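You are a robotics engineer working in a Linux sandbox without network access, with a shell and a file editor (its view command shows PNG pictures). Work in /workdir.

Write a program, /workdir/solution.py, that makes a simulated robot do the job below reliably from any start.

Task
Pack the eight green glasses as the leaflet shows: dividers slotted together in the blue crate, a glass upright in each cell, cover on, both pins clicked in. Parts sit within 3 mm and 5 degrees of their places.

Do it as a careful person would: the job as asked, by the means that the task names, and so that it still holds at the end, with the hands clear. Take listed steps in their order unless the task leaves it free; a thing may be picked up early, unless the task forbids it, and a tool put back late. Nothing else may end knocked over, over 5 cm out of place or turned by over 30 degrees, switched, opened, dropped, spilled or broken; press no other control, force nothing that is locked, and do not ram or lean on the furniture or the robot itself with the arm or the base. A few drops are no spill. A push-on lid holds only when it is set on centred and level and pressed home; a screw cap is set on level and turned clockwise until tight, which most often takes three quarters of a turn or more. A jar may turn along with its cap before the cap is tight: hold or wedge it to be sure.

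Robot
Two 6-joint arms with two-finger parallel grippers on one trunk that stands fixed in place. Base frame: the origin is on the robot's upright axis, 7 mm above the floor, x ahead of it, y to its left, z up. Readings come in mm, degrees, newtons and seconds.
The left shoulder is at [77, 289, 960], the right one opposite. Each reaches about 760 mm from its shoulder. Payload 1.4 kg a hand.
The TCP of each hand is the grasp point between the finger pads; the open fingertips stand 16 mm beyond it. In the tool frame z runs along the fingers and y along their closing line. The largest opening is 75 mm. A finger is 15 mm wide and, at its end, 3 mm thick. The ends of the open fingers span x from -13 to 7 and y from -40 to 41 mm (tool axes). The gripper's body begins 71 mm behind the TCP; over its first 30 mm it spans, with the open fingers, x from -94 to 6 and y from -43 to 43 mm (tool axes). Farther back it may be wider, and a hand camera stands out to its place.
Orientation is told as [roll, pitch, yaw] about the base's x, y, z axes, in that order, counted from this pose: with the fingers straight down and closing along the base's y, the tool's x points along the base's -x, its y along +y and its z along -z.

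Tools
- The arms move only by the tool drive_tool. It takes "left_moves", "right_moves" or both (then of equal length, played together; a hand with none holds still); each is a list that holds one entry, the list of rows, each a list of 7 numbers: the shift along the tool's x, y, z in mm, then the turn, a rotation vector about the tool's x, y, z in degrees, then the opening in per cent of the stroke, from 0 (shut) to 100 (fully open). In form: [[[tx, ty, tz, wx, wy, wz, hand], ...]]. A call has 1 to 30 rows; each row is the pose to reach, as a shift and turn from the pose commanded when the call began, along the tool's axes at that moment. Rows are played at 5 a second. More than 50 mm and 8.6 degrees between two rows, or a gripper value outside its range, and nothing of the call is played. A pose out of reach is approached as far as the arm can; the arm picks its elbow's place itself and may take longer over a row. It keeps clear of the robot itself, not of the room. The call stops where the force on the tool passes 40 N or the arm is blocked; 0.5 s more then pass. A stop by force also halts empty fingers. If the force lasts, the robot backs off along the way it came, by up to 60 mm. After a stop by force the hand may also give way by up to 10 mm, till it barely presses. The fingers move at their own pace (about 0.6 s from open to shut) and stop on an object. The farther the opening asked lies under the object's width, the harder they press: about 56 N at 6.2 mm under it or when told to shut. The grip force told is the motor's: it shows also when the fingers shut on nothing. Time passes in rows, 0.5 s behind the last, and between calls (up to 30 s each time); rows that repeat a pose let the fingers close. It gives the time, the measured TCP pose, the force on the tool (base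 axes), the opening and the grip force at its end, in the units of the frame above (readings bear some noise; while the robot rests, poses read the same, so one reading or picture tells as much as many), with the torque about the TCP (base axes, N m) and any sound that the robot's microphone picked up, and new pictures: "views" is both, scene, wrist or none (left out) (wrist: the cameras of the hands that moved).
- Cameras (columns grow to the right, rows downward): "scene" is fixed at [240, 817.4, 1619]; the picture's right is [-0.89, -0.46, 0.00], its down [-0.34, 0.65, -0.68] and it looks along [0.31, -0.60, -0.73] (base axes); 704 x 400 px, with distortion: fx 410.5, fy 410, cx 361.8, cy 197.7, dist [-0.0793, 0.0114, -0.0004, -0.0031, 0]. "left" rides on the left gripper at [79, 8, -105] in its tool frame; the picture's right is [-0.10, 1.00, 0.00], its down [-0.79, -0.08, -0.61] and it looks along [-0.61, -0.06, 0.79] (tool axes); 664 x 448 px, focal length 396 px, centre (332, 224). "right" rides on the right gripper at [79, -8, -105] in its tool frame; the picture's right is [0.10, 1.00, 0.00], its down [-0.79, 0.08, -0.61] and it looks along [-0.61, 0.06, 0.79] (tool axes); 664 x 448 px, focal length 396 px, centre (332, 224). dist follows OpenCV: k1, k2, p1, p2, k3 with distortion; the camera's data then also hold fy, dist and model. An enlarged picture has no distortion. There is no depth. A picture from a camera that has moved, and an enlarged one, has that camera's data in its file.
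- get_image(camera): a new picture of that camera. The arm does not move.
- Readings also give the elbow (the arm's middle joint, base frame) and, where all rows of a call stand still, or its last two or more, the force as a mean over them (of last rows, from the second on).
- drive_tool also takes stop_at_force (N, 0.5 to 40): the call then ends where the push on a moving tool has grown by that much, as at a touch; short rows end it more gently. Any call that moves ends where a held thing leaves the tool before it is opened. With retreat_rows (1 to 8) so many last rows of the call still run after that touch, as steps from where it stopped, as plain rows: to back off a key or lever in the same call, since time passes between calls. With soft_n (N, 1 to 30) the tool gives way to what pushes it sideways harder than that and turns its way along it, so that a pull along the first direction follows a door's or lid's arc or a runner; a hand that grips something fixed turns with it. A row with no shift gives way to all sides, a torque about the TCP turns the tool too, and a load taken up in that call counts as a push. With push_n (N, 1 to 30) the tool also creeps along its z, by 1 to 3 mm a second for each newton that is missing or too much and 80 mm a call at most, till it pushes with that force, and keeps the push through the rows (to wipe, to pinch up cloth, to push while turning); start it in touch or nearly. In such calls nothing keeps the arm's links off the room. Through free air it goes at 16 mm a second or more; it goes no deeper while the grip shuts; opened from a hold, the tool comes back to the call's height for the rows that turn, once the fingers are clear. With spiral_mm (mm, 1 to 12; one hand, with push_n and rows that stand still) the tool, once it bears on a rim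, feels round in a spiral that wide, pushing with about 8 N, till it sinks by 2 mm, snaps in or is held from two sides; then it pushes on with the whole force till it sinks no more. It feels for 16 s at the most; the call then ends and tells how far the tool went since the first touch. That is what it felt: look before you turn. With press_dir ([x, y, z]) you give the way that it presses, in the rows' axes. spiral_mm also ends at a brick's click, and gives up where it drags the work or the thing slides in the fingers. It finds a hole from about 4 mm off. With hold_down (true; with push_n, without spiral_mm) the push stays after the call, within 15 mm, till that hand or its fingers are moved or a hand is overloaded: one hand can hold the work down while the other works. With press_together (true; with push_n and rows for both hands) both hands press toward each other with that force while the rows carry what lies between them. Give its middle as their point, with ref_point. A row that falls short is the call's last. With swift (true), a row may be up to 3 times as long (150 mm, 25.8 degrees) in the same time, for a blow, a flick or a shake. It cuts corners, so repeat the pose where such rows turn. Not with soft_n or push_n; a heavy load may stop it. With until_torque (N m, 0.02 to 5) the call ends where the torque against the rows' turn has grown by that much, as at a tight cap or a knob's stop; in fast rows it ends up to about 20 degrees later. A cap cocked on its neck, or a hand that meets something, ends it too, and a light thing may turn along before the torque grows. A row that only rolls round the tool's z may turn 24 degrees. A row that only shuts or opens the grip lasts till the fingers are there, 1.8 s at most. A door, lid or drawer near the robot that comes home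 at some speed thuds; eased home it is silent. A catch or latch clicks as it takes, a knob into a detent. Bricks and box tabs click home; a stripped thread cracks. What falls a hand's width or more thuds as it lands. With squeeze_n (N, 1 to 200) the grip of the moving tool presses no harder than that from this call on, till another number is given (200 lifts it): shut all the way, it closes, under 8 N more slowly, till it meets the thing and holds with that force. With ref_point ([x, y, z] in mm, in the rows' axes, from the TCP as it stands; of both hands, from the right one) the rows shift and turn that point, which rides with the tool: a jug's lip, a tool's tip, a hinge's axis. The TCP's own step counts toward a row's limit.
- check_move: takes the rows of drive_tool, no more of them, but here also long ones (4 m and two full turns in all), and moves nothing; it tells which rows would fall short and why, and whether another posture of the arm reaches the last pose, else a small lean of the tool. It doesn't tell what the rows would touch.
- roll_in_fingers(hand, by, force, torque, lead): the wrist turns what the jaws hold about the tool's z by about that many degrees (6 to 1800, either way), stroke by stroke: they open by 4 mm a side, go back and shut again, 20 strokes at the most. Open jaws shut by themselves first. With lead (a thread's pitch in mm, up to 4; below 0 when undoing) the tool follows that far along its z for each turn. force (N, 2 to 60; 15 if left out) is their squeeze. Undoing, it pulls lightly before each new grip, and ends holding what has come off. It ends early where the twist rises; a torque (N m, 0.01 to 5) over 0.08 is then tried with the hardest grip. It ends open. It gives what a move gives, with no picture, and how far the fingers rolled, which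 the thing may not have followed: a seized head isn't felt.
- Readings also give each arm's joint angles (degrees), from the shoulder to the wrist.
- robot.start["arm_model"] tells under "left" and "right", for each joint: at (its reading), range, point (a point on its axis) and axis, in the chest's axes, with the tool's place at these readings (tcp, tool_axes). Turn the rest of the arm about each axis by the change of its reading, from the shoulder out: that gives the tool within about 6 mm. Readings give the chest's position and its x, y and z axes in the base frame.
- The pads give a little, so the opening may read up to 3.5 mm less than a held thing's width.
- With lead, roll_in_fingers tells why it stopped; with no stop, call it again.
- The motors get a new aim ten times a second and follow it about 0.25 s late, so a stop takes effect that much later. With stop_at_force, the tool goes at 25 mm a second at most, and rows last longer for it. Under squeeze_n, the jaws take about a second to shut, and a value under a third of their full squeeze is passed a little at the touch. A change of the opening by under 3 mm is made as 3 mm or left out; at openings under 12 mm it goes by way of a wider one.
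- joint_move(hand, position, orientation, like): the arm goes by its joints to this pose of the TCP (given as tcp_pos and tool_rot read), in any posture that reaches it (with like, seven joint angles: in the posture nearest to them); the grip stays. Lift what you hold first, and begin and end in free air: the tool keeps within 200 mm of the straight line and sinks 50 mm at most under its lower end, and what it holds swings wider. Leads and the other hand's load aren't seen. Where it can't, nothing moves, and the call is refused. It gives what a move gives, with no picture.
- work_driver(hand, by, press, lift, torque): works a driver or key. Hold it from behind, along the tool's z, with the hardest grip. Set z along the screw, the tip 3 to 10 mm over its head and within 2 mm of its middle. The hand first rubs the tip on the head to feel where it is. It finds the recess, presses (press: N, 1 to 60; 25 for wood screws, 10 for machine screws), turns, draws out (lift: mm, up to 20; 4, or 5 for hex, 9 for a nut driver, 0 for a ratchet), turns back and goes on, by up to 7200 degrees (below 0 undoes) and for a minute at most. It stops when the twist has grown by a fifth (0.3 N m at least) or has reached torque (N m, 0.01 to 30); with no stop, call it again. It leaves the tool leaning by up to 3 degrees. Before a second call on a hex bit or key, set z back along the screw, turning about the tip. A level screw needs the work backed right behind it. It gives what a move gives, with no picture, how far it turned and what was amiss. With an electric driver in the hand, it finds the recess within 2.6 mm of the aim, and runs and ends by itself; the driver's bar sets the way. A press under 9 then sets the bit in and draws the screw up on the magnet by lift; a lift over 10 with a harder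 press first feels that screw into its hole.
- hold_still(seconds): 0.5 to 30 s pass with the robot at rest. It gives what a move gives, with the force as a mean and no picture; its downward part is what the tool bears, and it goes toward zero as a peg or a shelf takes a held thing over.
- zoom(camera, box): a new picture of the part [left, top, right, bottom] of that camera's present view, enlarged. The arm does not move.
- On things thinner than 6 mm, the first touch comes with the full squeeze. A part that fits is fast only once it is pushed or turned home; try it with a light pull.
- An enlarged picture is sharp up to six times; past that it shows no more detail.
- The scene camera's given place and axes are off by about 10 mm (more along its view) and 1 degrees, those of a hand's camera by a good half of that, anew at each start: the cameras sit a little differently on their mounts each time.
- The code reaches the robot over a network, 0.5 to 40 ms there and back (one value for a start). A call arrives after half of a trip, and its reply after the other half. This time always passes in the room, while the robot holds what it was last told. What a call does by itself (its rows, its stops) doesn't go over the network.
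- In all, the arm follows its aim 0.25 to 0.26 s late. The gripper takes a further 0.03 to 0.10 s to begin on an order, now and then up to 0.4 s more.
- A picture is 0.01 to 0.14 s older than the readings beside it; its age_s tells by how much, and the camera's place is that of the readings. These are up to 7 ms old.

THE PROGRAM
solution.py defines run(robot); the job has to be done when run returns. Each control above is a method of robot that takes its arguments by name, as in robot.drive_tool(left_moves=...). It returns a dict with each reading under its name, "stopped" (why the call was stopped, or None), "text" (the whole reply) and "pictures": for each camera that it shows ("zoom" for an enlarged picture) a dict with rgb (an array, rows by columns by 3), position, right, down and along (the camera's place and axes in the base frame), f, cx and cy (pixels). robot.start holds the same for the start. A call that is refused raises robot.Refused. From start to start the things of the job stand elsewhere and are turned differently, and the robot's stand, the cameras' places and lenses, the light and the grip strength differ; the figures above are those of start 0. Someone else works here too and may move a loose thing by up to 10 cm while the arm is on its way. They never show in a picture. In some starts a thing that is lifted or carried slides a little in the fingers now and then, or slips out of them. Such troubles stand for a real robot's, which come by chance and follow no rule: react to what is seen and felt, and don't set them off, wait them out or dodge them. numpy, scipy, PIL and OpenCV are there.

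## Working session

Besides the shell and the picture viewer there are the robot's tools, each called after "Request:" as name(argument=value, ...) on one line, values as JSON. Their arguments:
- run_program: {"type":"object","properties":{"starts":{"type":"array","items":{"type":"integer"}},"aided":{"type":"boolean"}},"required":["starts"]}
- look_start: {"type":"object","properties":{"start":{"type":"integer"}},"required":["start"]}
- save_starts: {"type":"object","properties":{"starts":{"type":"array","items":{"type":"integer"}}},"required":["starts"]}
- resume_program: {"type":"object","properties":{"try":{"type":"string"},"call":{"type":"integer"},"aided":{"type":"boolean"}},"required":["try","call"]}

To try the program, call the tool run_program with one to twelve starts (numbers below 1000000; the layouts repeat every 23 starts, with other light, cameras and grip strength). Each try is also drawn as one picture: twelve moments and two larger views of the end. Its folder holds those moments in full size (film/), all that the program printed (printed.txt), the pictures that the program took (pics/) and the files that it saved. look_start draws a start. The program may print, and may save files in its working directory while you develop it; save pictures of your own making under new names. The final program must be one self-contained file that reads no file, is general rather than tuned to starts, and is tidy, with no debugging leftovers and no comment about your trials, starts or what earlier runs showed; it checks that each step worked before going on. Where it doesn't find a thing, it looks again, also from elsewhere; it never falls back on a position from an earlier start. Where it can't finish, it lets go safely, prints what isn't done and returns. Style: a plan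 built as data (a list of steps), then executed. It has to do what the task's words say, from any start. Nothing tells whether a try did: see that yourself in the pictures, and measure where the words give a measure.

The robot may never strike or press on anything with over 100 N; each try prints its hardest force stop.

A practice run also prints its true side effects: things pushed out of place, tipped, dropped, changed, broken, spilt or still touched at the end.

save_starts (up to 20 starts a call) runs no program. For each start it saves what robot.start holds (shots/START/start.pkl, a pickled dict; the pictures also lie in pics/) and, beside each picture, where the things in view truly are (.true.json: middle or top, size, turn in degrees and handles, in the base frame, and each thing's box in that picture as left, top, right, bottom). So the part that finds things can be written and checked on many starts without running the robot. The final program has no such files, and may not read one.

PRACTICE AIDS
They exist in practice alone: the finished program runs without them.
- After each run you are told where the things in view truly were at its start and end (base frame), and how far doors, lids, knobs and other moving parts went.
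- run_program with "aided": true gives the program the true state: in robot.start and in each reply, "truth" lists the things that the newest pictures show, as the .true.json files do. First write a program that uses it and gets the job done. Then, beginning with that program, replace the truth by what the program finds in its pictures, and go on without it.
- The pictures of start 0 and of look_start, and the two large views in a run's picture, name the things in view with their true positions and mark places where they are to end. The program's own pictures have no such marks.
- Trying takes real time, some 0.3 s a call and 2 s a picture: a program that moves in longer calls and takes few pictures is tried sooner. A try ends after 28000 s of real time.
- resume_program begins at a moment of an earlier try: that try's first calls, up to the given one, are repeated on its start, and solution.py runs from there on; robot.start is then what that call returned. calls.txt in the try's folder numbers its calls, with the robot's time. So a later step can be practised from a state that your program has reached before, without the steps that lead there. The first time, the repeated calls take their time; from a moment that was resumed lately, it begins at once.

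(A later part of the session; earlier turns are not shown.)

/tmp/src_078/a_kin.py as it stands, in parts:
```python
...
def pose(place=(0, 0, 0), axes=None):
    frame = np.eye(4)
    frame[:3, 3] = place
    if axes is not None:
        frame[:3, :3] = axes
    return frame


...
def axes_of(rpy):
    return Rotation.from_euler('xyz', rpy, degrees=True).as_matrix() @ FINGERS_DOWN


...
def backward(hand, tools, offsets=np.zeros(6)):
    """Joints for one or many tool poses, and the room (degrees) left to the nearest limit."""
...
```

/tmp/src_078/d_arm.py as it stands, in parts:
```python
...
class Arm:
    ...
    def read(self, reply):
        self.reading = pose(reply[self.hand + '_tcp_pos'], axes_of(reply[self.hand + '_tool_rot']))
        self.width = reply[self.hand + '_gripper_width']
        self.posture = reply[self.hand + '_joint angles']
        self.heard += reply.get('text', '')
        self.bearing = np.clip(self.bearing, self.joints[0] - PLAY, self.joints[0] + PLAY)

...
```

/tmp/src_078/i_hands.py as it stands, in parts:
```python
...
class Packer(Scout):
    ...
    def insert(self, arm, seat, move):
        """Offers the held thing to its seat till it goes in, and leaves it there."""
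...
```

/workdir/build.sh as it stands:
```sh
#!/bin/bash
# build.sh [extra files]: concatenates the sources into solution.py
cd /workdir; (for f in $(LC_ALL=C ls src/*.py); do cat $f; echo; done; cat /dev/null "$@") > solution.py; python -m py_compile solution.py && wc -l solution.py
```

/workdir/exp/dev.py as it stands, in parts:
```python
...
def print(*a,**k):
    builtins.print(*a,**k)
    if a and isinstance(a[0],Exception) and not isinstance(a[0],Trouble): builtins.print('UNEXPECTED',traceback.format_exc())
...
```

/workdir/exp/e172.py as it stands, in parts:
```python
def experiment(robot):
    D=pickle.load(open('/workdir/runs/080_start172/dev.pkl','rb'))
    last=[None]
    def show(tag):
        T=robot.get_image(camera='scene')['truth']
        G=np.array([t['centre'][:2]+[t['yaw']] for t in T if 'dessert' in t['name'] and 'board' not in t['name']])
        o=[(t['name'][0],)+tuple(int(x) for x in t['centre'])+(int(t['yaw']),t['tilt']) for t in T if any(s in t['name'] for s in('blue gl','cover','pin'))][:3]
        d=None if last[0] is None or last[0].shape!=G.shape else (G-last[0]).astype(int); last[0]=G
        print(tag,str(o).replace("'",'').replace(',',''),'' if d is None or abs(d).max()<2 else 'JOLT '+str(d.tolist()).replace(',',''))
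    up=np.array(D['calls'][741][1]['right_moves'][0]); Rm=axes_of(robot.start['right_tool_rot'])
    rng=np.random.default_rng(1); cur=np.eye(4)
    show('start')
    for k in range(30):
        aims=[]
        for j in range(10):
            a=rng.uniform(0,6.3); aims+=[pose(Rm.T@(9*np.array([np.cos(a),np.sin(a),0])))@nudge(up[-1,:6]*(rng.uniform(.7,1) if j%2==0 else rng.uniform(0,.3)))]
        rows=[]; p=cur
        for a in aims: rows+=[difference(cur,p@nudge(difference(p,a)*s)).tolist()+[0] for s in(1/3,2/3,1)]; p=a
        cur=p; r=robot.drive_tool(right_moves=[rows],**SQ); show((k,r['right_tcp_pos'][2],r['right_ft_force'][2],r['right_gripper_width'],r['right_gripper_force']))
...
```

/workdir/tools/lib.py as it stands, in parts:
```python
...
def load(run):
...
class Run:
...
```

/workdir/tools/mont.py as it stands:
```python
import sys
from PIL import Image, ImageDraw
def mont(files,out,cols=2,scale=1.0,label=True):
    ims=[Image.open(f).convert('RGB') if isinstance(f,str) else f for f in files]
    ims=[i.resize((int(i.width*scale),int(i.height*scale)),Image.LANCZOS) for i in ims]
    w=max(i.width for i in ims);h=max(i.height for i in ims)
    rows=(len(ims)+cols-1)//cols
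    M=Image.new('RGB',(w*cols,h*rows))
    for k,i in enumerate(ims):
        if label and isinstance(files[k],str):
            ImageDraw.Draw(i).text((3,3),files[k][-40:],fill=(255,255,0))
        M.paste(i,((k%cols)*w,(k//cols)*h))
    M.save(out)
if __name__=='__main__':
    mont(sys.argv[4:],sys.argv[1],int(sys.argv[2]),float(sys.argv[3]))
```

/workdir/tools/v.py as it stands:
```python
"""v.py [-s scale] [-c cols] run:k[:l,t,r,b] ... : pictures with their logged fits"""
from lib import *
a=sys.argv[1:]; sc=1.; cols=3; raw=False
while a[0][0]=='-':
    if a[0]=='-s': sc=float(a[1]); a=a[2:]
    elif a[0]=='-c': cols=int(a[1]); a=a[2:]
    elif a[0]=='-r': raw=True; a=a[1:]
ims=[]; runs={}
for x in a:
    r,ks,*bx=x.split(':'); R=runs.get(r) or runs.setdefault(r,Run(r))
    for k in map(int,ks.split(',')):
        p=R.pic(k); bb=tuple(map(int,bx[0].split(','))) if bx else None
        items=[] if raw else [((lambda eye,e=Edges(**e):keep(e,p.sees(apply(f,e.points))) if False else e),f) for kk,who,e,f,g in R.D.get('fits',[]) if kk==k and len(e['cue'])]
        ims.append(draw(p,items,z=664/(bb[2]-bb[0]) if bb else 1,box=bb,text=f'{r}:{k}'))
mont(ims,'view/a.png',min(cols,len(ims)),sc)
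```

```bash
cd /workdir && cat $(ls -d runs/08[1-9]* | tail -1)/out.txt | awk 'NR<5 || /JOLT|TEXT/ || NR%8==0'
```

```text
start [(b 426 61 756 101 0) (c 425 62 802 -80 0) (r 453 -88 784 -89 1)] 
(0, 802.1, 9.3, 19.7, 54.7) [(b 426 61 756 101 0) (c 425 62 802 -80 0) (r 454 -88 784 -89 2)] 
(1, 801.6, 6.9, 19.7, 55.3) [(b 425 61 756 100 0) (c 424 62 802 -80 0) (r 451 -89 783 -89 3)] 
(2, 801.5, 8.4, 19.7, 55.2) [(b 424 60 756 100 0) (c 423 61 802 -80 0) (r 450 -89 783 -87 2)] JOLT [[0 -1 -1] [-1 -1 0] [0 0 -1] [-1 -1 0] [-1 0 -1] [-2 -1 -1] [-2 0 0] [-2 -1 -1]]
(6, 800.9, 4.4, 19.7, 55.1) [(b 424 60 756 100 0) (c 424 60 802 -80 0) (r 450 -90 782 -88 1)] 
(14, 799.7, 8.4, 19.7, 55.5) [(b 424 61 756 100 0) (c 424 60 802 -80 0) (r 451 -89 782 -88 3)] 
(22, 798.0, 8.1, 19.7, 54.8) [(b 424 61 756 100 0) (c 424 60 802 -80 0) (r 451 -89 780 -88 3)] 
[48 1125s p-1] TEXT drive_tool None heard: snap
(29, 797.2, 8.0, 19.7, 55.5) [(b 424 60 756 100 0) (c 423 60 802 -80 0) (r 449 -90 778 -89 1)] 
```

```bash
cd /workdir && sed -i 's/(rng.uniform(.7,1) if j%2==0 else rng.uniform(0,.3))/(rng.uniform(1,1.1) if j%2==0 else rng.uniform(.75,.9))/; s/(9\*np.array/(4*np.array/' exp/e172.py && ./build.sh exp/dev.py exp/e172.py
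```

```text
2548 solution.py
```

Request:
resume_program(try="080_start172", call=741, aided=true)

```text
start 172: the program ran to its end; ended at 1164 s after 61 calls; force stops 0; side effects: crate pin is still touched; picture: runs/087_start172/film.png
truly, at the start (base frame, mm): blue glass crate middle [513.0, 107.0, 756.0], turned 171.0 degrees; long divider middle [441.0, 444.0, 761.0], turned 16.0 degrees; short divider middle [501.0, 505.0, 761.0], turned 16.0 degrees; short divider middle [357.0, 463.0, 761.0], turned 16.0 degrees; short divider middle [418.0, 524.0, 761.0], turned 16.0 degrees; green dessert glass middle [597.0, -62.0, 766.0], turned -62.0 degrees; green dessert glass middle [683.0, -255.0, 774.0], turned -80.0 degrees; green dessert glass middle [727.0, -116.0, 771.0], turned -147.0 degrees; green dessert glass middle [594.0, -143.0, 774.0], turned -78.0 degrees; green dessert glass middle [611.0, -221.0, 774.0], turned -78.0 degrees; green dessert glass middle [457.0, -275.0, 772.0], turned 90.0 degrees; green dessert glass middle [456.0, -166.0, 774.0], turned 14.0 degrees; green dessert glass middle [532.0, -238.0, 774.0], turned -78.0 degrees; clear crate cover middle [468.0, 352.0, 774.0], turned 16.0 degrees; red locking pin middle [514.0, -143.0, 751.0], turned -23.0 degrees; red locking pin middle [469.0, -363.0, 743.0], turned -146.0 degrees
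truly, at the end (base frame, mm): blue glass crate middle [426.0, 60.0, 756.0], turned 101.0 degrees; long divider middle [425.0, 60.0, 757.0], turned -79.0 degrees; short divider middle [425.0, 60.0, 757.0], turned 11.0 degrees; short divider middle [437.0, -3.0, 757.0], turned 11.0 degrees; green dessert glass middle [379.0, 141.0, 770.0], turned -19.0 degrees; green dessert glass middle [448.0, 96.0, 770.0], turned -61.0 degrees; green dessert glass middle [437.0, 155.0, 770.0], turned -23.0 degrees; green dessert glass middle [460.0, 36.0, 770.0], turned -45.0 degrees; green dessert glass middle [391.0, 83.0, 770.0], turned -38.0 degrees; green dessert glass middle [412.0, -37.0, 770.0], turned 48.0 degrees; green dessert glass middle [401.0, 25.0, 770.0], turned 44.0 degrees; green dessert glass middle [470.0, -27.0, 770.0], turned -41.0 degrees; clear crate cover middle [426.0, 60.0, 802.0], turned -79.0 degrees; red locking pin middle [453.0, -89.0, 784.0], turned -89.0 degrees; red locking pin middle [469.0, -363.0, 743.0], turned -146.0 degrees; glass board middle [596.0, -224.0, 746.0], turned -78.0 degrees
```

```bash
cd /workdir && cat $(ls -d runs/08[1-9]* | tail -1)/out.txt | awk 'NR<5 || /JOLT|TEXT/ || NR%4==0'
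```

```text
start [(b 426 61 756 101 0) (c 425 62 802 -80 0) (r 453 -88 784 -89 1)] 
(0, 804.7, 2.4, 19.7, 54.8) [(b 426 60 756 101 0) (c 426 59 802 -79 0) (r 454 -89 784 -89 4)] JOLT [[-1 -11 7] [0 -2 2] [-1 -6 4] [-1 0 -3] [1 -6 4] [-1 2 -1] [0 1 -1] [-1 1 0]]
(1, 804.2, 3.0, 19.7, 55.4) [(b 426 60 756 101 0) (c 426 59 802 -79 0) (r 453 -89 784 -89 4)] 
(2, 804.7, 3.2, 19.7, 55.3) [(b 426 60 756 101 0) (c 426 59 802 -79 0) (r 454 -89 784 -88 4)] 
(6, 804.5, 0.8, 19.7, 55.3) [(b 426 60 756 101 0) (c 426 59 802 -79 0) (r 453 -89 784 -88 4)] 
(10, 804.5, 1.2, 19.7, 55.2) [(b 426 60 756 101 0) (c 426 59 802 -79 0) (r 453 -89 784 -88 3)] 
(14, 804.1, 2.1, 19.7, 55.6) [(b 426 60 756 101 0) (c 426 60 802 -79 0) (r 454 -89 784 -88 3)] 
(18, 804.6, 1.0, 19.7, 56.3) [(b 426 60 756 101 0) (c 426 60 802 -79 0) (r 453 -89 784 -88 3)] 
(22, 803.8, 3.5, 19.7, 54.9) [(b 426 60 756 101 0) (c 426 60 802 -79 0) (r 454 -89 784 -88 3)] 
(26, 804.1, 1.9, 19.7, 55.2) [(b 426 60 756 101 0) (c 426 60 802 -79 0) (r 454 -89 784 -88 3)] 
[61 1164s p-1] cpu 1
```

```bash
cd /workdir && grep -n "PIN_PROFILE =\|^PIN_\|TAB\b.*=\|LEDGE.*=" src/b_shapes.py | head; grep -A1 "PIN_PROFILE =" src/b_shapes.py | tail -1; awk -F'[][ ]' '$2>=620' runs/080_start174/out.txt | grep -v " fit " | grep -B3 "offer ->\|insert ->" | grep -v "^--" | cut -c1-120 | head -70
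```

```text
154:FLOOR, FLANGE_LOW, LEDGE, CRATE_TOP = 4.0, 24.2, 36.0, 46.0
192:COVER_LENGTH, COVER_WIDTH, COVER_HEIGHT, TAB, TAB_WIDTH = 134.1, 66.2, 41.0, 4.3, 21.8
196:PIN_PROFILE = [(0, 2.75), (1.9, 3.95), (16.3, 3.95), (16.31, 9.5), (20, 9.5), (22.9, 7.95), (34.3, 7.95),
198:PIN_SHAFT, PIN_LENGTH = 16.3, 42.4
               (38.6, 10.55), (41.5, 10.55), (42.4, 9.8)]
[624 856s p188] see_held -> width 13.6 true-est [ 0.2 -0.3 -1.1] yaw -0.5 tilt 1/0.3
[628 860s p189] see_held -> width 13.6 true-est [ 0.5 -0.7 -0.4] yaw 0.1 tilt 0/0.5
[630 861s p190] see_held -> width 13.6 true-est [ 0.1 -0.8 -0.6] yaw -0.0 tilt 0/0.2
[632 864s p190] offer -> True (0, 0, 0) 1.0
[637 871s p191] insert -> TRUE [array([-0.2, -1. ,  0. ,  0. ])]
[660 902s p199] see_held -> width 19.4 true-est [-3.  -0.7 -0.3] yaw -26.9 tilt 1/0.2
[663 907s p199] press -> 8 [337.2 359.6 814.4] [1.4, 1.6, 6.0]
[664 909s p199] press -> 12 [336.9 359.8 813.9] [-0.2, -0.8, 10.7]
[664 909s p199] offer -> False (0, 0, 0) 13.7
[678 920s p203] see_held -> width 19.3 true-est [-2.9  0.8  0.3] yaw -26.9 tilt 1/0.7
[681 924s p203] press -> 8 [336.  362.4 803.6] [1.1, 0.7, 6.7]
[682 926s p203] press -> 12 [335.8 362.6 801.6] [0.2, -0.8, 9.5]
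[682 926s p203] offer -> True (0, 0, 0) 1.5
[687 934s p204] insert -> TRUE [array([-0.2,  1.4,  3. ,  2. ])]
[784 1041s p223] see_held -> width 19.4 true-est [-0.3 -2.3  0.3] yaw -39.9 tilt 2/0.4
[787 1047s p223] press -> 8 [411.8  48.1 822.6] [0.2, 0.9, 6.9]
[788 1049s p223] press -> 12 [411.9  47.7 821.1] [0.5, 0.0, 13.0]
[788 1049s p223] offer -> False (0, 0, 0) 9.1
[819 1076s p228] see_held -> width 19.4 true-est [-0.1 -2.9  0.6] yaw -39.8 tilt 3/0.3
[822 1082s p228] press -> 8 [412.8  49.2 822. ] [2.0, 1.1, 6.8]
[823 1084s p228] press -> 12 [413.   48.4 820.7] [1.8, 1.1, 11.0]
[823 1084s p228] offer -> False (0, 0, 0) 9.5
[841 1101s p231] see_held -> width 19.8 true-est [0.1 0.  0.5] yaw -38.9 tilt 3/0.5
[844 1107s p231] press -> 8 [412.2  49.3 821.9] [2.6, 1.1, 7.0]
[845 1109s p231] press -> 12 [412.   47.8 820.6] [0.4, 0.4, 12.7]
[845 1109s p231] offer -> False [0. 0. 0.] 10.3
[855 1118s p233] see_held -> width 19.6 true-est [-0.3 -0.2  0.9] yaw -39.6 tilt 4/0.6
[858 1124s p233] press -> 8 [412.1  52.6 821.9] [2.7, 1.8, 7.2]
[859 1125s p233] press -> 12 [411.4  52.  820.5] [1.5, 1.3, 10.6]
[859 1125s p233] offer -> False [-2.5 -0.  -0. ] 10.2
[877 1139s p236] see_held -> width 19.6 true-est [-1.5  0.4  1.1] yaw -39.0 tilt 4/0.4
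[880 1144s p236] press -> 8 [414.   45.8 821.9] [3.5, 0.1, 8.4]
[881 1146s p236] press -> 12 [413.5  45.3 820.2] [-1.8, 0.4, 12.8]
[881 1146s p236] offer -> False [2.5 0.  0. ] 9.2
[907 1169s p240] see_held -> width 19.8 true-est [-1.7  0.5 -0.1] yaw -39.7 tilt 4/0.4
[910 1174s p240] press -> 8 [412.1  49.2 821.5] [1.9, 0.2, 7.9]
[911 1176s p240] press -> 12 [412.   48.5 820.2] [0.1, -0.2, 12.9]
[911 1176s p240] offer -> False [0 0 0] 9.9
[921 1185s p242] see_held -> width 19.6 true-est [-1.9  0.4  0.5] yaw -39.7 tilt 4/0.5
[924 1190s p242] press -> 8 [411.2  49.3 821.5] [2.5, 0.5, 7.0]
[925 1192s p242] press -> 12 [410.4  48.7 820. ] [3.2, 0.0, 10.3]
[925 1192s p242] offer -> False [ 0 -2  0] 10.3
[935 1199s p244] see_held -> width 19.6 true-est [-0.6  0.3  1. ] yaw -39.6 tilt 4/0.5
[938 1205s p244] press -> 8 [415.2  50.  821.6] [2.7, 0.9, 7.2]
[939 1207s p244] press -> 12 [414.5  49.4 820. ] [-0.3, 1.1, 10.6]
[939 1207s p244] offer -> False [0 2 0] 9.8
[962 1227s p248] see_held -> width 19.7 true-est [-0.8 -0.3 -0.6] yaw -39.7 tilt 4/0.4
[965 1232s p248] press -> 8 [411.9  48.6 821.7] [0.0, 0.3, 6.4]
[966 1234s p248] press -> 12 [412.1  48.2 819.8] [0.7, -0.2, 11.6]
[966 1234s p248] offer -> False [0 0 0] 10.2
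[977 1245s p250] see_held -> width 19.6 true-est [-0.6  0.3 -0.6] yaw -39.7 tilt 3/0.3
[980 1250s p250] press -> 8 [409.8  49.6 821.3] [-0.8, 0.5, 6.9]
[981 1252s p250] press -> 12 [409.5  49.4 819.9] [-0.8, 1.0, 11.3]
[981 1252s p250] offer -> False [-2 -2  0] 11.5
[999 1265s p253] see_held -> width 19.8 true-est [-0.8  1.2 -0.5] yaw -39.8 tilt 3/0.8
[1002 1270s p253] press -> 8 [415.2  47.6 821.2] [1.0, 0.9, 6.5]
[1003 1272s p253] press -> 12 [415.2  47.4 819.9] [1.4, 0.4, 12.7]
[1003 1272s p253] offer -> False [2 2 0] 11.5
[1028 1293s p257] see_held -> width 19.8 true-est [ 0.2  1.3 -1.4] yaw -38.7 tilt 2/0.3
[1031 1298s p257] press -> 8 [411.7  49.  821.2] [0.9, 0.4, 6.5]
[1032 1300s p257] press -> 12 [411.9  48.7 819.7] [0.4, -1.6, 11.8]
[1032 1300s p257] offer -> False [0 0 0] 11.5
[1042 1309s p259] see_held -> width 19.7 true-est [-0.2  0.8 -0.6] yaw -39.4 tilt 2/0.9
[1045 1314s p259] press -> 8 [413.9  50.8 821.1] [2.2, 0.9, 8.7]
[1046 1316s p259] press -> 12 [413.7  50.5 819.7] [2.2, 0.6, 11.9]
[1046 1316s p259] offer -> False [-2  2  0] 11.1
[1055 1322s p261] see_held -> width 19.4 true-est [ 0.5  2.1 -0.6] yaw -38.7 tilt 2/0.5
[1058 1328s p261] press -> 8 [410.7  45.8 820.8] [0.4, 1.6, 8.0]
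[1059 1330s p261] press -> 12 [410.5  45.3 819.6] [-0.5, 0.2, 11.8]
[1059 1330s p261] offer -> False [ 2 -2  0] 11.0
```

```bash
cd /workdir; python3 tools/v.py -c 3 -s 0.7 runs/080_start174:231:230,130,440,290 runs/080_start174:248:230,130,440,290 runs/080_start174:285:230,130,440,290; cat > /tmp/q.py <<'E'
import sys; sys.path.insert(0,'/workdir/tools')
from lib import *
R=Run('runs/080_start174')
for k in (204,210,223,231,240,248,257,270,280,285,286):
    T=R.P[k]['truth']; print(k,[(t['name'][:5],t['centre'],t['yaw'],t['tilt']) for t in T if any(s in t['name'] for s in('blue gl','cover','locking'))])
E
python3 /tmp/q.py; grep -h "offer ->" runs/080_start174/out.txt | tail -10
```

```text
204 [('blue ', [376.0, 211.0, 763.0], 103.0, 0), ('clear', [376.0, 211.0, 808.0], -78.0, 0), ('red l', [394.0, -195.0, 751.0], 131.0, 94), ('red l', [343.0, 360.0, 788.0], -84.0, 2)]
210 [('blue ', [376.0, 211.0, 763.0], 103.0, 0), ('clear', [376.0, 211.0, 808.0], -78.0, 0), ('red l', [394.0, -195.0, 751.0], 131.0, 94), ('red l', [343.0, 359.0, 785.0], -83.0, 2)]
223 [('blue ', [376.0, 211.0, 763.0], 103.0, 0), ('clear', [376.0, 211.0, 808.0], -78.0, 0), ('red l', [408.0, 61.0, 806.0], -107.0, 2), ('red l', [343.0, 359.0, 785.0], -83.0, 1)]
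231 [('blue ', [376.0, 211.0, 763.0], 102.0, 0), ('clear', [375.0, 211.0, 808.0], -78.0, 0), ('red l', [408.0, 61.0, 805.0], -107.0, 3), ('red l', [343.0, 359.0, 785.0], -83.0, 0)]
240 [('blue ', [376.0, 210.0, 763.0], 102.0, 0), ('clear', [375.0, 211.0, 808.0], -78.0, 0), ('red l', [408.0, 62.0, 805.0], -108.0, 4), ('red l', [343.0, 359.0, 785.0], -84.0, 0)]
248 [('blue ', [376.0, 210.0, 763.0], 102.0, 0), ('clear', [375.0, 210.0, 808.0], -78.0, 0), ('red l', [408.0, 61.0, 804.0], -108.0, 4), ('red l', [343.0, 359.0, 785.0], -84.0, 0)]
257 [('blue ', [375.0, 210.0, 763.0], 102.0, 0), ('clear', [375.0, 211.0, 808.0], -78.0, 0), ('red l', [408.0, 60.0, 804.0], -107.0, 2), ('red l', [343.0, 359.0, 785.0], -84.0, 0)]
270 [('blue ', [375.0, 210.0, 763.0], 102.0, 0), ('clear', [374.0, 211.0, 808.0], -78.0, 0), ('red l', [409.0, 56.0, 806.0], -107.0, 1), ('red l', [343.0, 359.0, 785.0], -84.0, 0)]
280 [('blue ', [375.0, 210.0, 763.0], 102.0, 0), ('clear', [374.0, 211.0, 808.0], -78.0, 0), ('red l', [445.0, 93.0, 893.0], -107.0, 2), ('red l', [343.0, 359.0, 785.0], -84.0, 0)]
285 [('blue ', [375.0, 210.0, 763.0], 102.0, 0), ('clear', [375.0, 211.0, 808.0], -78.0, 0), ('red l', [403.0, 58.0, 806.0], -107.0, 1), ('red l', [343.0, 359.0, 785.0], -84.0, 0)]
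286 [('blue ', [374.0, 209.0, 763.0], 102.0, 0), ('clear', [374.0, 210.0, 808.0], -78.0, 0), ('red l', [406.0, 61.0, 790.0], -108.0, 2), ('red l', [343.0, 359.0, 785.0], -84.0, 0)]
[1046 1316s p259] offer -> False [-2  2  0] 11.1
[1059 1330s p261] offer -> False [ 2 -2  0] 11.0
[1088 1359s p265] offer -> False [0 0 0] 10.0
[1103 1375s p267] offer -> False [-5  0  0] 9.3
[1126 1398s p270] offer -> False [5 0 0] 9.5
[1146 1421s p273] offer -> False [0. 0. 0.] 8.4
[1175 1447s p277] offer -> False [-0.  -0.  -0.8] 8.7
[1189 1461s p279] offer -> False [0.  0.  0.8] 8.4
[1207 1483s p282] offer -> False [0. 0. 0.] 9.3
[1226 1501s p285] offer -> True [-0.  -4.5 -0. ] 1.1
```

View /workdir/view/a.png

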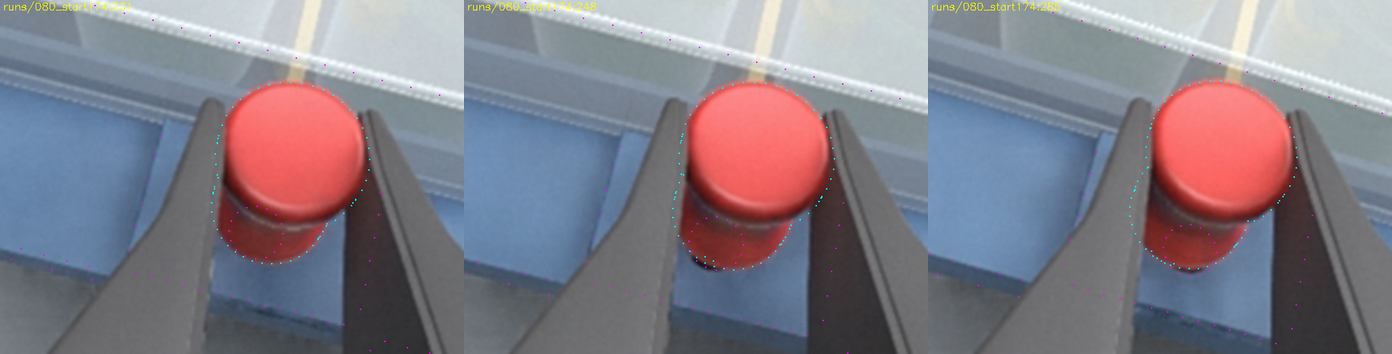

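```bash
cd /workdir && sed -n 80,110p tools/lib.py; cat > /tmp/q.py <<'E'
import sys; sys.path.insert(0,'/workdir/tools')
from lib import *
R=Run('runs/080_start174')
for n in [*range(955,968),*range(1218,1228)]:
    c=R.D['calls'][n-1]; h='right'
    if c[0]=='drive_tool':
        rows=np.array(c[1][h+'_moves'][0]); x=c[2]; T=pose(x[h+'_tcp_pos'],axes_of(x[h+'_tool_rot']))
        print(n,len(rows),(T[:3,:3]@rows[-1,:3]).round(1),'F',x[h+'_ft_force'],x[h+'_tcp_pos'],backward(h,T)[0].round(1))
    else: print(n,c[0])
E
python3 /tmp/q.py
```

```text
    for name,v in S['things']: t=Thing([k for k in (CRATE,*FINDERS) if k.name==name][0],v['frame']); vars(t).update(v); B.things.append(t)
    for h,(v,k) in S['arms'].items(): vars(J.arms[h]).update(v); J.arms[h].held=None if k is None else B.things[k]
    return J
def track(R,name):
    last=None
    for k,d in enumerate(R.P):
        now=[(t['centre'],t['yaw'],t['tilt']) for t in d['truth'] or [] if name in t['name']]
        if now and (last is None or any(min(np.linalg.norm(np.subtract(a[0],b[0])) for b in last)>2.5 for a in now)): print('p%d c%d'%(k,d['n']),now); last=now
def gshape(th,patch=None):
    def f(eye):
        if eye[2] - GLASS_HEIGHT < th * math.hypot(eye[0], eye[1]):
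            return (patch or GLASS_PATCH)(eye)
        through = GLASS_FLOOR.points + (eye - GLASS_FLOOR.points) * (GLASS_HEIGHT - 10.5) / max(eye[2] - 10.5, 1)
        outer = ((GLASS_FOOT.points - eye) * GLASS_FOOT.side).sum(1) > 0.06 * eye[2]
        return join([GLASS_RIM, keep(GLASS_FLOOR, np.hypot(through[:, 0], through[:, 1]) < 20),
                 keep(GLASS_FOOT, outer == (eye[2] > 0))] + limbs((4, 22), (58, 24.3), eye, ANY, 6))
    return f
FR=(1.5,0.6,1.5,1.8,2,1.8)
955 get_image
956 1 [ 4.1  0.4 -1.6] F [-7.4, -2.1, 2.1] [411.5, 54.4, 836.9] [ 25.9  56.4  84.1  28.7 -59.3  98.3]
957 1 [-3.1 -0.6 -1.2] F [-2.5, 0.9, 0.6] [409.3, 54.4, 834.4] [ 26.   56.5  84.5  28.4 -59.3  98.2]
958 1 [-0.2  0.6  3.3] F [-4.2, -1.0, 1.0] [408.8, 54.3, 834.3] [ 26.   56.6  84.4  28.7 -59.3  98.2]
959 1 [-1.   0.2 -0. ] F [0.2, 0.1, -1.1] [408.1, 54.9, 834.5] [ 26.1  56.5  84.5  28.7 -59.3  98.2]
960 1 [-1.   0.2 -0.1] F [2.6, 1.0, -0.5] [407.3, 54.6, 834.3] [ 26.2  56.4  84.8  28.6 -59.3  98.2]
961 1 [-0.7  0.3 -0. ] F [4.6, 0.5, -1.0] [406.6, 55.2, 833.8] [ 26.3  56.4  85.   28.2 -59.2  98.4]
962 get_image
963 5 [  6.7  -0.4 -21.6] F [0.4, -0.8, 2.8] [413.0, 57.3, 828.8] [ 26.   58.6  83.   27.  -60.5  98.2]
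964 7 [ -5.2  -8.4 -11.9] F [2.4, 0.7, 3.8] [413.0, 54.9, 827.7] [ 25.9  58.1  83.1  28.4 -59.3  98.2]
965 7 [ -4.4  -5.6 -24.8] F [0.0, 0.3, 6.4] [412.2, 54.1, 826.0] [ 25.9  58.   83.2  28.8 -58.6  97.9]
966 7 [ -5.2  -5.  -25.4] F [0.7, -0.2, 11.6] [412.5, 53.6, 824.1] [ 25.9  58.2  83.1  28.9 -58.4  97.8]
967 5 [18.4  1.  91.4] F [0.2, 1.2, -1.2] [415.6, 54.0, 840.2] [ 25.7  56.9  81.7  31.9 -59.   97.4]
1218 1 [ 5.9 -1.6 -3.6] F [1.3, 1.5, -1.1] [408.1, 51.6, 838.5] [ 25.6  55.6  87.5  22.8 -61.4  96.7]
1219 3 [-3.1 -0.7 -2.3] F [-4.7, -0.5, 2.2] [405.6, 50.8, 834.6] [ 25.6  55.8  88.3  21.9 -61.5  96.6]
1220 1 [-0.4  0.7  4.6] F [0.9, -0.4, -0.2] [404.6, 51.2, 835.1] [ 25.7  55.8  88.2  22.4 -61.5  96.5]
1221 1 [-1.6  0.3 -0. ] F [1.8, 0.7, -1.4] [402.4, 51.1, 834.2] [ 25.8  55.6  89.   21.9 -61.5  97. ]
1222 1 [-1.  -0.   0.3] F [3.5, 0.1, -0.9] [401.0, 51.1, 834.4] [ 25.9  55.3  89.5  21.3 -61.5  97. ]
1223 get_image
1224 5 [  6.7   1.  -23.1] F [-4.9, -2.7, 5.7] [407.8, 51.7, 823.1] [ 25.5  58.2  87.6  19.7 -62.4  97.1]
1225 7 [ -5.6  -7.3 -17.1] F [1.8, 2.3, 2.6] [407.8, 52.0, 821.0] [ 25.7  57.9  87.7  20.  -61.1  97.3]
1226 7 [ -4.2  -5.3 -25.5] F [-0.9, 1.1, 6.5] [407.1, 51.7, 815.1] [ 25.8  58.2  87.7  20.2 -60.   97.4]
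1227 8 [15.   8.1 45.4] F [-3.2, -0.9, 1.9] [406.5, 52.0, 818.1] [ 25.8  58.3  86.8  22.3 -60.4  97.2]
```

```bash
cd /workdir && cat > exp/ebis.py <<'E'

def experiment(robot):
    T=robot.get_image(camera='scene')['truth']
    G=lambda T:[np.array(t['centre'][:2]) for t in T if 'dessert' in t['name'] and 'board' not in t['name']]
    dist=lambda k,P:max(min(np.linalg.norm(a-b) for b in G(T)) for a in G(P[k]['truth']))
    for r,k in (('078_start160',204),('062_start128',209),('080_start174',286),('073_start152',198)):
        P=pickle.load(open('/workdir/runs/%s/dev.pkl'%r,'rb'))['pics']
        d=[(P[j]['n'],round(float(dist(j,P)),1)) for j in range(k-5,min(k+4,len(P))) if G(P[j]['truth'])]
        if min(x[1] for x in d)<8: print(r,robot.start['time_s'],d)
E
./build.sh exp/dev.py exp/ebis.py; awk -F'[][ ]' '$2>=672 && $2<=686' runs/073_start152/out.txt | grep -v " fit " | cut -c1-120
```

```text
2536 solution.py
[674 891s p196] see_held -> width 19.2 true-est [ 0.6 -0.6  2.5] yaw -9.0 tilt 1/0.9
[677 892s p197] see_held -> width 19.2 true-est [ 0.9 -0.6  2.1] yaw -9.2 tilt 1/0.5
[680 898s p197] press -> 8 [499.8  35.1 802.9] [-2.1, -0.1, 7.2]
[681 900s p197] TEXT drive_tool None heard: snap
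[681 900s p197] press -> 12 [499.5  34.6 797. ] [-0.8, -0.1, 11.3]
[681 900s p197] offer -> True (0, 0, 0) -6.0
[686 908s p198] insert -> TRUE [array([-0.1,  0.3,  0. ,  1. ])]
[686 908s p198] CARRY pin 1 call 686 cpu 35
```

Request:
resume_program(try="062_start128", call=702, aided=true)

```text
start 128: the program ran to its end; ended at 984 s after 1 calls; force stops 0; side effects: crate pin is still touched; picture: runs/088_start128/film.png
truly, at the start (base frame, mm): blue glass crate middle [484.0, 236.0, 754.0], turned 149.0 degrees; long divider middle [420.0, 583.0, 759.0], turned 15.0 degrees; short divider middle [482.0, 643.0, 759.0], turned 15.0 degrees; short divider middle [336.0, 605.0, 759.0], turned 15.0 degrees; short divider middle [398.0, 665.0, 759.0], turned 15.0 degrees; green dessert glass middle [596.0, 2.0, 772.0], turned -79.0 degrees; green dessert glass middle [632.0, -68.0, 772.0], turned 55.0 degrees; green dessert glass middle [627.0, -155.0, 772.0], turned -79.0 degrees; green dessert glass middle [526.0, 10.0, 772.0], turned 27.0 degrees; green dessert glass middle [551.0, -87.0, 772.0], turned 21.0 degrees; green dessert glass middle [549.0, -171.0, 772.0], turned -79.0 degrees; green dessert glass middle [410.0, 1.0, 772.0], turned 38.0 degrees; green dessert glass middle [433.0, -93.0, 772.0], turned -170.0 degrees; clear crate cover middle [444.0, 490.0, 772.0], turned 15.0 degrees; red locking pin middle [395.0, -195.0, 743.0], turned 130.0 degrees; red locking pin middle [431.0, -194.0, 761.0], turned -79.0 degrees
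truly, at the end (base frame, mm): blue glass crate middle [391.0, 211.0, 754.0], turned 102.0 degrees; short divider middle [377.0, 274.0, 755.0], turned 12.0 degrees; green dessert glass middle [441.0, 124.0, 768.0], turned -58.0 degrees; green dessert glass middle [427.0, 186.0, 768.0], turned 96.0 degrees; green dessert glass middle [368.0, 172.0, 768.0], turned -52.0 degrees; green dessert glass middle [414.0, 248.0, 768.0], turned 30.0 degrees; green dessert glass middle [356.0, 236.0, 768.0], turned -17.0 degrees; green dessert glass middle [341.0, 299.0, 768.0], turned 131.0 degrees; clear crate cover middle [390.0, 212.0, 800.0], turned -78.0 degrees; red locking pin middle [395.0, -195.0, 743.0], turned 131.0 degrees; divider board middle [427.0, 554.0, 741.0], turned -75.0 degrees; teal t-shirt middle [754.0, 273.0, 775.0], its own corners (two of the hem, then the upper outer ends) [[664.0, 244.0, 735.0], [760.0, 294.0, 733.0], [705.0, 129.0, 743.0], [673.0, 316.0, 732.0]], the middle of its top edge [869.0, 267.0, 736.0], 12% lying open; packing leaflet middle [743.0, 604.0, 864.0], turned -74.0 degrees
```

Request:
resume_program(try="078_start160", call=710, aided=true)

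```text
start 160: the program ran to its end; ended at 973 s after 1 calls; force stops 0; side effects: crate pin is still touched; picture: runs/089_start160/film.png
truly, at the start (base frame, mm): blue glass crate middle [503.0, 66.0, 763.0], turned 85.0 degrees; long divider middle [461.0, 441.0, 768.0], turned 8.0 degrees; short divider middle [529.0, 493.0, 768.0], turned 8.0 degrees; short divider middle [381.0, 471.0, 768.0], turned 8.0 degrees; short divider middle [449.0, 524.0, 768.0], turned 8.0 degrees; green dessert glass middle [638.0, -170.0, 781.0], turned -159.0 degrees; green dessert glass middle [643.0, -240.0, 781.0], turned -83.0 degrees; green dessert glass middle [710.0, -336.0, 778.0], turned -119.0 degrees; green dessert glass middle [554.0, -170.0, 781.0], turned -83.0 degrees; green dessert glass middle [563.0, -250.0, 781.0], turned -83.0 degrees; green dessert glass middle [573.0, -338.0, 781.0], turned -159.0 degrees; green dessert glass middle [441.0, -178.0, 781.0], turned -173.0 degrees; green dessert glass middle [495.0, -235.0, 781.0], turned 179.0 degrees; clear crate cover middle [476.0, 346.0, 781.0], turned 8.0 degrees; red locking pin middle [361.0, -306.0, 750.0], turned -1.0 degrees; red locking pin middle [421.0, -231.0, 758.0], turned -167.0 degrees
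truly, at the end (base frame, mm): blue glass crate middle [503.0, 66.0, 763.0], turned 85.0 degrees; long divider middle [503.0, 66.0, 764.0], turned -95.0 degrees; short divider middle [497.0, 3.0, 764.0], turned -5.0 degrees; short divider middle [503.0, 66.0, 764.0], turned -5.0 degrees; green dessert glass middle [529.0, 31.0, 777.0], turned -137.0 degrees; green dessert glass middle [474.0, 98.0, 777.0], turned -42.0 degrees; green dessert glass middle [540.0, 159.0, 777.0], turned -77.0 degrees; green dessert glass middle [481.0, 163.0, 777.0], turned -61.0 degrees; green dessert glass middle [524.0, -33.0, 777.0], turned -56.0 degrees; green dessert glass middle [469.0, 35.0, 777.0], turned -121.0 degrees; green dessert glass middle [535.0, 94.0, 777.0], turned -162.0 degrees; green dessert glass middle [462.0, -29.0, 777.0], turned -150.0 degrees; clear crate cover middle [503.0, 67.0, 809.0], turned -95.0 degrees; divider board middle [466.0, 411.0, 750.0], turned -82.0 degrees; teal t-shirt middle [785.0, 93.0, 784.0], its own corners (two of the hem, then the upper outer ends) [[692.0, 73.0, 744.0], [793.0, 113.0, 742.0], [721.0, -45.0, 752.0], [709.0, 144.0, 741.0]], the middle of its top edge [898.0, 74.0, 745.0], 12% lying open; packing leaflet middle [790.0, 418.0, 873.0], turned -86.0 degrees
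```

```bash
cd /workdir && for d in $(ls -d runs/0[89][0-9]* | tail -2); do cat $d/out.txt; done
```

```text
062_start128 983.8 [(687, 0.0), (689, 0.0), (693, 0.0), (695, 0.0), (698, 0.0), (707, 4.0), (709, 4.0), (712, 4.0), (714, 4.0)]
[1 0s p-1] cpu 0
078_start160 973.1 [(693, 2.2), (697, 2.2), (699, 2.2), (703, 2.2), (707, 2.2), (715, 0.0), (717, 0.0), (720, 0.0), (723, 0.0)]
[1 0s p-1] cpu 0
```

Request:
resume_program(try="062_start128", call=703, aided=true)

```text
start 128: the program ran to its end; ended at 986 s after 1 calls; force stops 0; side effects: crate pin is still touched; picture: runs/090_start128/film.png
truly, at the start (base frame, mm): blue glass crate middle [484.0, 236.0, 754.0], turned 149.0 degrees; long divider middle [420.0, 583.0, 759.0], turned 15.0 degrees; short divider middle [482.0, 643.0, 759.0], turned 15.0 degrees; short divider middle [336.0, 605.0, 759.0], turned 15.0 degrees; short divider middle [398.0, 665.0, 759.0], turned 15.0 degrees; green dessert glass middle [596.0, 2.0, 772.0], turned -79.0 degrees; green dessert glass middle [632.0, -68.0, 772.0], turned 55.0 degrees; green dessert glass middle [627.0, -155.0, 772.0], turned -79.0 degrees; green dessert glass middle [526.0, 10.0, 772.0], turned 27.0 degrees; green dessert glass middle [551.0, -87.0, 772.0], turned 21.0 degrees; green dessert glass middle [549.0, -171.0, 772.0], turned -79.0 degrees; green dessert glass middle [410.0, 1.0, 772.0], turned 38.0 degrees; green dessert glass middle [433.0, -93.0, 772.0], turned -170.0 degrees; clear crate cover middle [444.0, 490.0, 772.0], turned 15.0 degrees; red locking pin middle [395.0, -195.0, 743.0], turned 130.0 degrees; red locking pin middle [431.0, -194.0, 761.0], turned -79.0 degrees
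truly, at the end (base frame, mm): blue glass crate middle [391.0, 211.0, 754.0], turned 102.0 degrees; long divider middle [391.0, 211.0, 755.0], turned -78.0 degrees; green dessert glass middle [441.0, 124.0, 768.0], turned -58.0 degrees; green dessert glass middle [427.0, 186.0, 768.0], turned 96.0 degrees; green dessert glass middle [368.0, 172.0, 768.0], turned -52.0 degrees; green dessert glass middle [414.0, 248.0, 768.0], turned 30.0 degrees; green dessert glass middle [356.0, 236.0, 768.0], turned -17.0 degrees; green dessert glass middle [341.0, 299.0, 768.0], turned 131.0 degrees; clear crate cover middle [390.0, 211.0, 800.0], turned -78.0 degrees; red locking pin middle [395.0, -195.0, 743.0], turned 131.0 degrees; divider board middle [427.0, 554.0, 741.0], turned -75.0 degrees; teal t-shirt middle [754.0, 273.0, 775.0], its own corners (two of the hem, then the upper outer ends) [[664.0, 244.0, 735.0], [760.0, 294.0, 733.0], [705.0, 129.0, 743.0], [673.0, 316.0, 732.0]], the middle of its top edge [869.0, 267.0, 736.0], 12% lying open; packing leaflet middle [743.0, 604.0, 864.0], turned -74.0 degrees
```

Request:
resume_program(try="073_start152", call=681, aided=true)

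```text
start 152: the program ran to its end; ended at 900 s after 1 calls; force stops 0; side effects: crate pin is still touched; picture: runs/091_start152/film.png
truly, at the start (base frame, mm): blue glass crate middle [425.0, 174.0, 754.0], turned 117.0 degrees; long divider middle [403.0, 535.0, 759.0], turned 12.0 degrees; short divider middle [468.0, 592.0, 759.0], turned 12.0 degrees; short divider middle [321.0, 561.0, 759.0], turned 12.0 degrees; short divider middle [386.0, 617.0, 759.0], turned 12.0 degrees; green dessert glass middle [614.0, -34.0, 772.0], turned -77.0 degrees; green dessert glass middle [632.0, -112.0, 772.0], turned -77.0 degrees; green dessert glass middle [650.0, -190.0, 772.0], turned -77.0 degrees; green dessert glass middle [536.0, -53.0, 772.0], turned -77.0 degrees; green dessert glass middle [554.0, -131.0, 772.0], turned -77.0 degrees; green dessert glass middle [572.0, -208.0, 772.0], turned -77.0 degrees; green dessert glass middle [458.0, -71.0, 772.0], turned -77.0 degrees; green dessert glass middle [386.0, -127.0, 769.0], turned -156.0 degrees; clear crate cover middle [423.0, 441.0, 771.0], turned 12.0 degrees; red locking pin middle [525.0, -246.0, 748.0], turned -71.0 degrees; red locking pin middle [481.0, -140.0, 748.0], turned 155.0 degrees
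truly, at the end (base frame, mm): blue glass crate middle [425.0, 173.0, 754.0], turned 117.0 degrees; long divider middle [425.0, 174.0, 755.0], turned -63.0 degrees; short divider middle [454.0, 116.0, 755.0], turned 27.0 degrees; short divider middle [396.0, 230.0, 755.0], turned 27.0 degrees; short divider middle [425.0, 173.0, 755.0], turned 27.0 degrees; green dessert glass middle [464.0, 161.0, 768.0], turned -44.0 degrees; green dessert glass middle [383.0, 185.0, 768.0], turned -26.0 degrees; green dessert glass middle [495.0, 104.0, 768.0], turned -30.0 degrees; green dessert glass middle [436.0, 218.0, 768.0], turned -53.0 degrees; green dessert glass middle [412.0, 132.0, 768.0], turned -32.0 degrees; green dessert glass middle [442.0, 77.0, 768.0], turned -18.0 degrees; green dessert glass middle [410.0, 270.0, 768.0], turned -48.0 degrees; green dessert glass middle [358.0, 243.0, 768.0], turned -133.0 degrees; clear crate cover middle [426.0, 173.0, 799.0], turned -63.0 degrees; red locking pin middle [494.0, 38.0, 776.0], turned -82.0 degrees; red locking pin middle [481.0, -140.0, 748.0], turned 156.0 degrees
```

```bash
cd /workdir && for d in $(ls -d runs/0[89][0-9]* | tail -2); do cat $d/out.txt; done
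```

```text
062_start128 986.0 [(687, 0.0), (689, 0.0), (693, 0.0), (695, 0.0), (698, 0.0), (707, 4.0), (709, 4.0), (712, 4.0), (714, 4.0)]
[1 0s p-1] cpu 0
073_start152 899.8 [(664, 5.0), (668, 5.0), (670, 5.0), (674, 5.0), (677, 5.0), (686, 0.0), (688, 0.0), (690, 0.0), (694, 0.0)]
[1 0s p-1] cpu 0
```

```bash
cd /workdir && cat > exp/e152.py <<'E'

def experiment(robot):
    import os
    D=pickle.load(open('/workdir/runs/073_start152/dev.pkl','rb')); rng=np.random.default_rng(int.from_bytes(os.urandom(4),'big'))
    Q=open('/workdir/exp/queue.txt').read().split(); n=len([d for d in os.listdir('/workdir/runs') if int(d[:3])>91]); sq=int(Q[(n-1)%len(Q)])
    def G(): return [np.array(t['centre'][:2]) for t in robot.get_image(camera='scene')['truth'] if 'dessert' in t['name'] and 'board' not in t['name']]
    G0=G(); out=[]
    for i in range(677,684):
        name,kw,_=D['calls'][i]; time.sleep(rng.uniform(0,.1)); h='left' if 'left_moves' in kw else 'right'
        r=getattr(robot,name)(**kw,**({'squeeze_n':sq} if i==677 else {}))
        out.append('%d:%.1f,%.0f,%.0fN,%.0f%s'%(i+1,r[h+'_tcp_pos'][2],r[h+'_ft_force'][2],r[h+'_gripper_force'],max(min(np.linalg.norm(a-b) for b in G0) for a in G()),'*'*('snap' in r['text'])))
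    print('SQ',sq,*out); sys.stdout.flush(); print('SQ',sq,*out,file=sys.__stdout__)
E
echo "200 14" > exp/queue.txt; ./build.sh exp/dev.py exp/e152.py
```

```text
2539 solution.py
```

Request:
resume_program(try="073_start152", call=677, aided=true)

```text
start 152: the program ran to its end; ended at 906 s after 15 calls; force stops 0; side effects: none; picture: runs/092_start152/film.png
truly, at the start (base frame, mm): blue glass crate middle [425.0, 174.0, 754.0], turned 117.0 degrees; long divider middle [403.0, 535.0, 759.0], turned 12.0 degrees; short divider middle [468.0, 592.0, 759.0], turned 12.0 degrees; short divider middle [321.0, 561.0, 759.0], turned 12.0 degrees; short divider middle [386.0, 617.0, 759.0], turned 12.0 degrees; green dessert glass middle [614.0, -34.0, 772.0], turned -77.0 degrees; green dessert glass middle [632.0, -112.0, 772.0], turned -77.0 degrees; green dessert glass middle [650.0, -190.0, 772.0], turned -77.0 degrees; green dessert glass middle [536.0, -53.0, 772.0], turned -77.0 degrees; green dessert glass middle [554.0, -131.0, 772.0], turned -77.0 degrees; green dessert glass middle [572.0, -208.0, 772.0], turned -77.0 degrees; green dessert glass middle [458.0, -71.0, 772.0], turned -77.0 degrees; green dessert glass middle [386.0, -127.0, 769.0], turned -156.0 degrees; clear crate cover middle [423.0, 441.0, 771.0], turned 12.0 degrees; red locking pin middle [525.0, -246.0, 748.0], turned -71.0 degrees; red locking pin middle [481.0, -140.0, 748.0], turned 155.0 degrees
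truly, at the end (base frame, mm): blue glass crate middle [424.0, 174.0, 754.0], turned 117.0 degrees; long divider middle [424.0, 175.0, 755.0], turned -63.0 degrees; short divider middle [453.0, 118.0, 755.0], turned 27.0 degrees; short divider middle [395.0, 231.0, 755.0], turned 27.0 degrees; short divider middle [424.0, 174.0, 755.0], turned 27.0 degrees; green dessert glass middle [464.0, 160.0, 768.0], turned -43.0 degrees; green dessert glass middle [382.0, 189.0, 768.0], turned -22.0 degrees; green dessert glass middle [496.0, 104.0, 768.0], turned -30.0 degrees; green dessert glass middle [436.0, 217.0, 768.0], turned -53.0 degrees; green dessert glass middle [412.0, 133.0, 768.0], turned -30.0 degrees; green dessert glass middle [442.0, 76.0, 768.0], turned -18.0 degrees; green dessert glass middle [406.0, 273.0, 768.0], turned -50.0 degrees; green dessert glass middle [355.0, 247.0, 768.0], turned -131.0 degrees; clear crate cover middle [424.0, 175.0, 799.0], turned -63.0 degrees; red locking pin middle [494.0, 39.0, 776.0], turned -82.0 degrees; red locking pin middle [481.0, -140.0, 748.0], turned 156.0 degrees
SQ 200 678:804.8,3,60N,0 679:802.8,2,60N,0 680:796.3,9,60N,0 681:791.0,10,60N,0* 682:794.3,-2,60N,0 683:790.8,0,0N,0 684:838.4,-2,0N,0
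```

Request:
resume_program(try="073_start152", call=677, aided=true)

```text
start 152: the program ran to its end; ended at 906 s after 15 calls; force stops 0; side effects: none; picture: runs/093_start152/film.png
truly, at the start (base frame, mm): blue glass crate middle [425.0, 174.0, 754.0], turned 117.0 degrees; long divider middle [403.0, 535.0, 759.0], turned 12.0 degrees; short divider middle [468.0, 592.0, 759.0], turned 12.0 degrees; short divider middle [321.0, 561.0, 759.0], turned 12.0 degrees; short divider middle [386.0, 617.0, 759.0], turned 12.0 degrees; green dessert glass middle [614.0, -34.0, 772.0], turned -77.0 degrees; green dessert glass middle [632.0, -112.0, 772.0], turned -77.0 degrees; green dessert glass middle [650.0, -190.0, 772.0], turned -77.0 degrees; green dessert glass middle [536.0, -53.0, 772.0], turned -77.0 degrees; green dessert glass middle [554.0, -131.0, 772.0], turned -77.0 degrees; green dessert glass middle [572.0, -208.0, 772.0], turned -77.0 degrees; green dessert glass middle [458.0, -71.0, 772.0], turned -77.0 degrees; green dessert glass middle [386.0, -127.0, 769.0], turned -156.0 degrees; clear crate cover middle [423.0, 441.0, 771.0], turned 12.0 degrees; red locking pin middle [525.0, -246.0, 748.0], turned -71.0 degrees; red locking pin middle [481.0, -140.0, 748.0], turned 155.0 degrees
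truly, at the end (base frame, mm): blue glass crate middle [424.0, 174.0, 754.0], turned 117.0 degrees; long divider middle [424.0, 175.0, 755.0], turned -63.0 degrees; short divider middle [453.0, 117.0, 755.0], turned 27.0 degrees; short divider middle [395.0, 231.0, 755.0], turned 27.0 degrees; short divider middle [424.0, 174.0, 755.0], turned 27.0 degrees; green dessert glass middle [464.0, 160.0, 768.0], turned -43.0 degrees; green dessert glass middle [382.0, 189.0, 768.0], turned -22.0 degrees; green dessert glass middle [496.0, 104.0, 768.0], turned -30.0 degrees; green dessert glass middle [436.0, 217.0, 768.0], turned -53.0 degrees; green dessert glass middle [412.0, 133.0, 768.0], turned -30.0 degrees; green dessert glass middle [442.0, 76.0, 768.0], turned -19.0 degrees; green dessert glass middle [406.0, 273.0, 768.0], turned -50.0 degrees; green dessert glass middle [355.0, 247.0, 768.0], turned -131.0 degrees; clear crate cover middle [424.0, 175.0, 799.0], turned -63.0 degrees; red locking pin middle [494.0, 39.0, 776.0], turned -82.0 degrees; red locking pin middle [481.0, -140.0, 748.0], turned 156.0 degrees
SQ 14 678:804.4,1,15N,0 679:802.1,3,16N,0 680:795.5,8,16N,0 681:790.0,11,15N,0* 682:793.6,-1,16N,0 683:790.9,-0,0N,0 684:838.6,-2,0N,0
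```

```bash
cd /workdir && grep -h "^SQ\|Error" runs/09[2-9]*/out.txt runs/1[01]*_start152/out.txt 2>/dev/null
```

```text
SQ 200 678:804.8,3,60N,0 679:802.8,2,60N,0 680:796.3,9,60N,0 681:791.0,10,60N,0* 682:794.3,-2,60N,0 683:790.8,0,0N,0 684:838.4,-2,0N,0
SQ 14 678:804.4,1,15N,0 679:802.1,3,16N,0 680:795.5,8,16N,0 681:790.0,11,15N,0* 682:793.6,-1,16N,0 683:790.9,-0,0N,0 684:838.6,-2,0N,0
```

```bash
cd /workdir && echo "200" > exp/queue.txt
```

```text
(no output)
```

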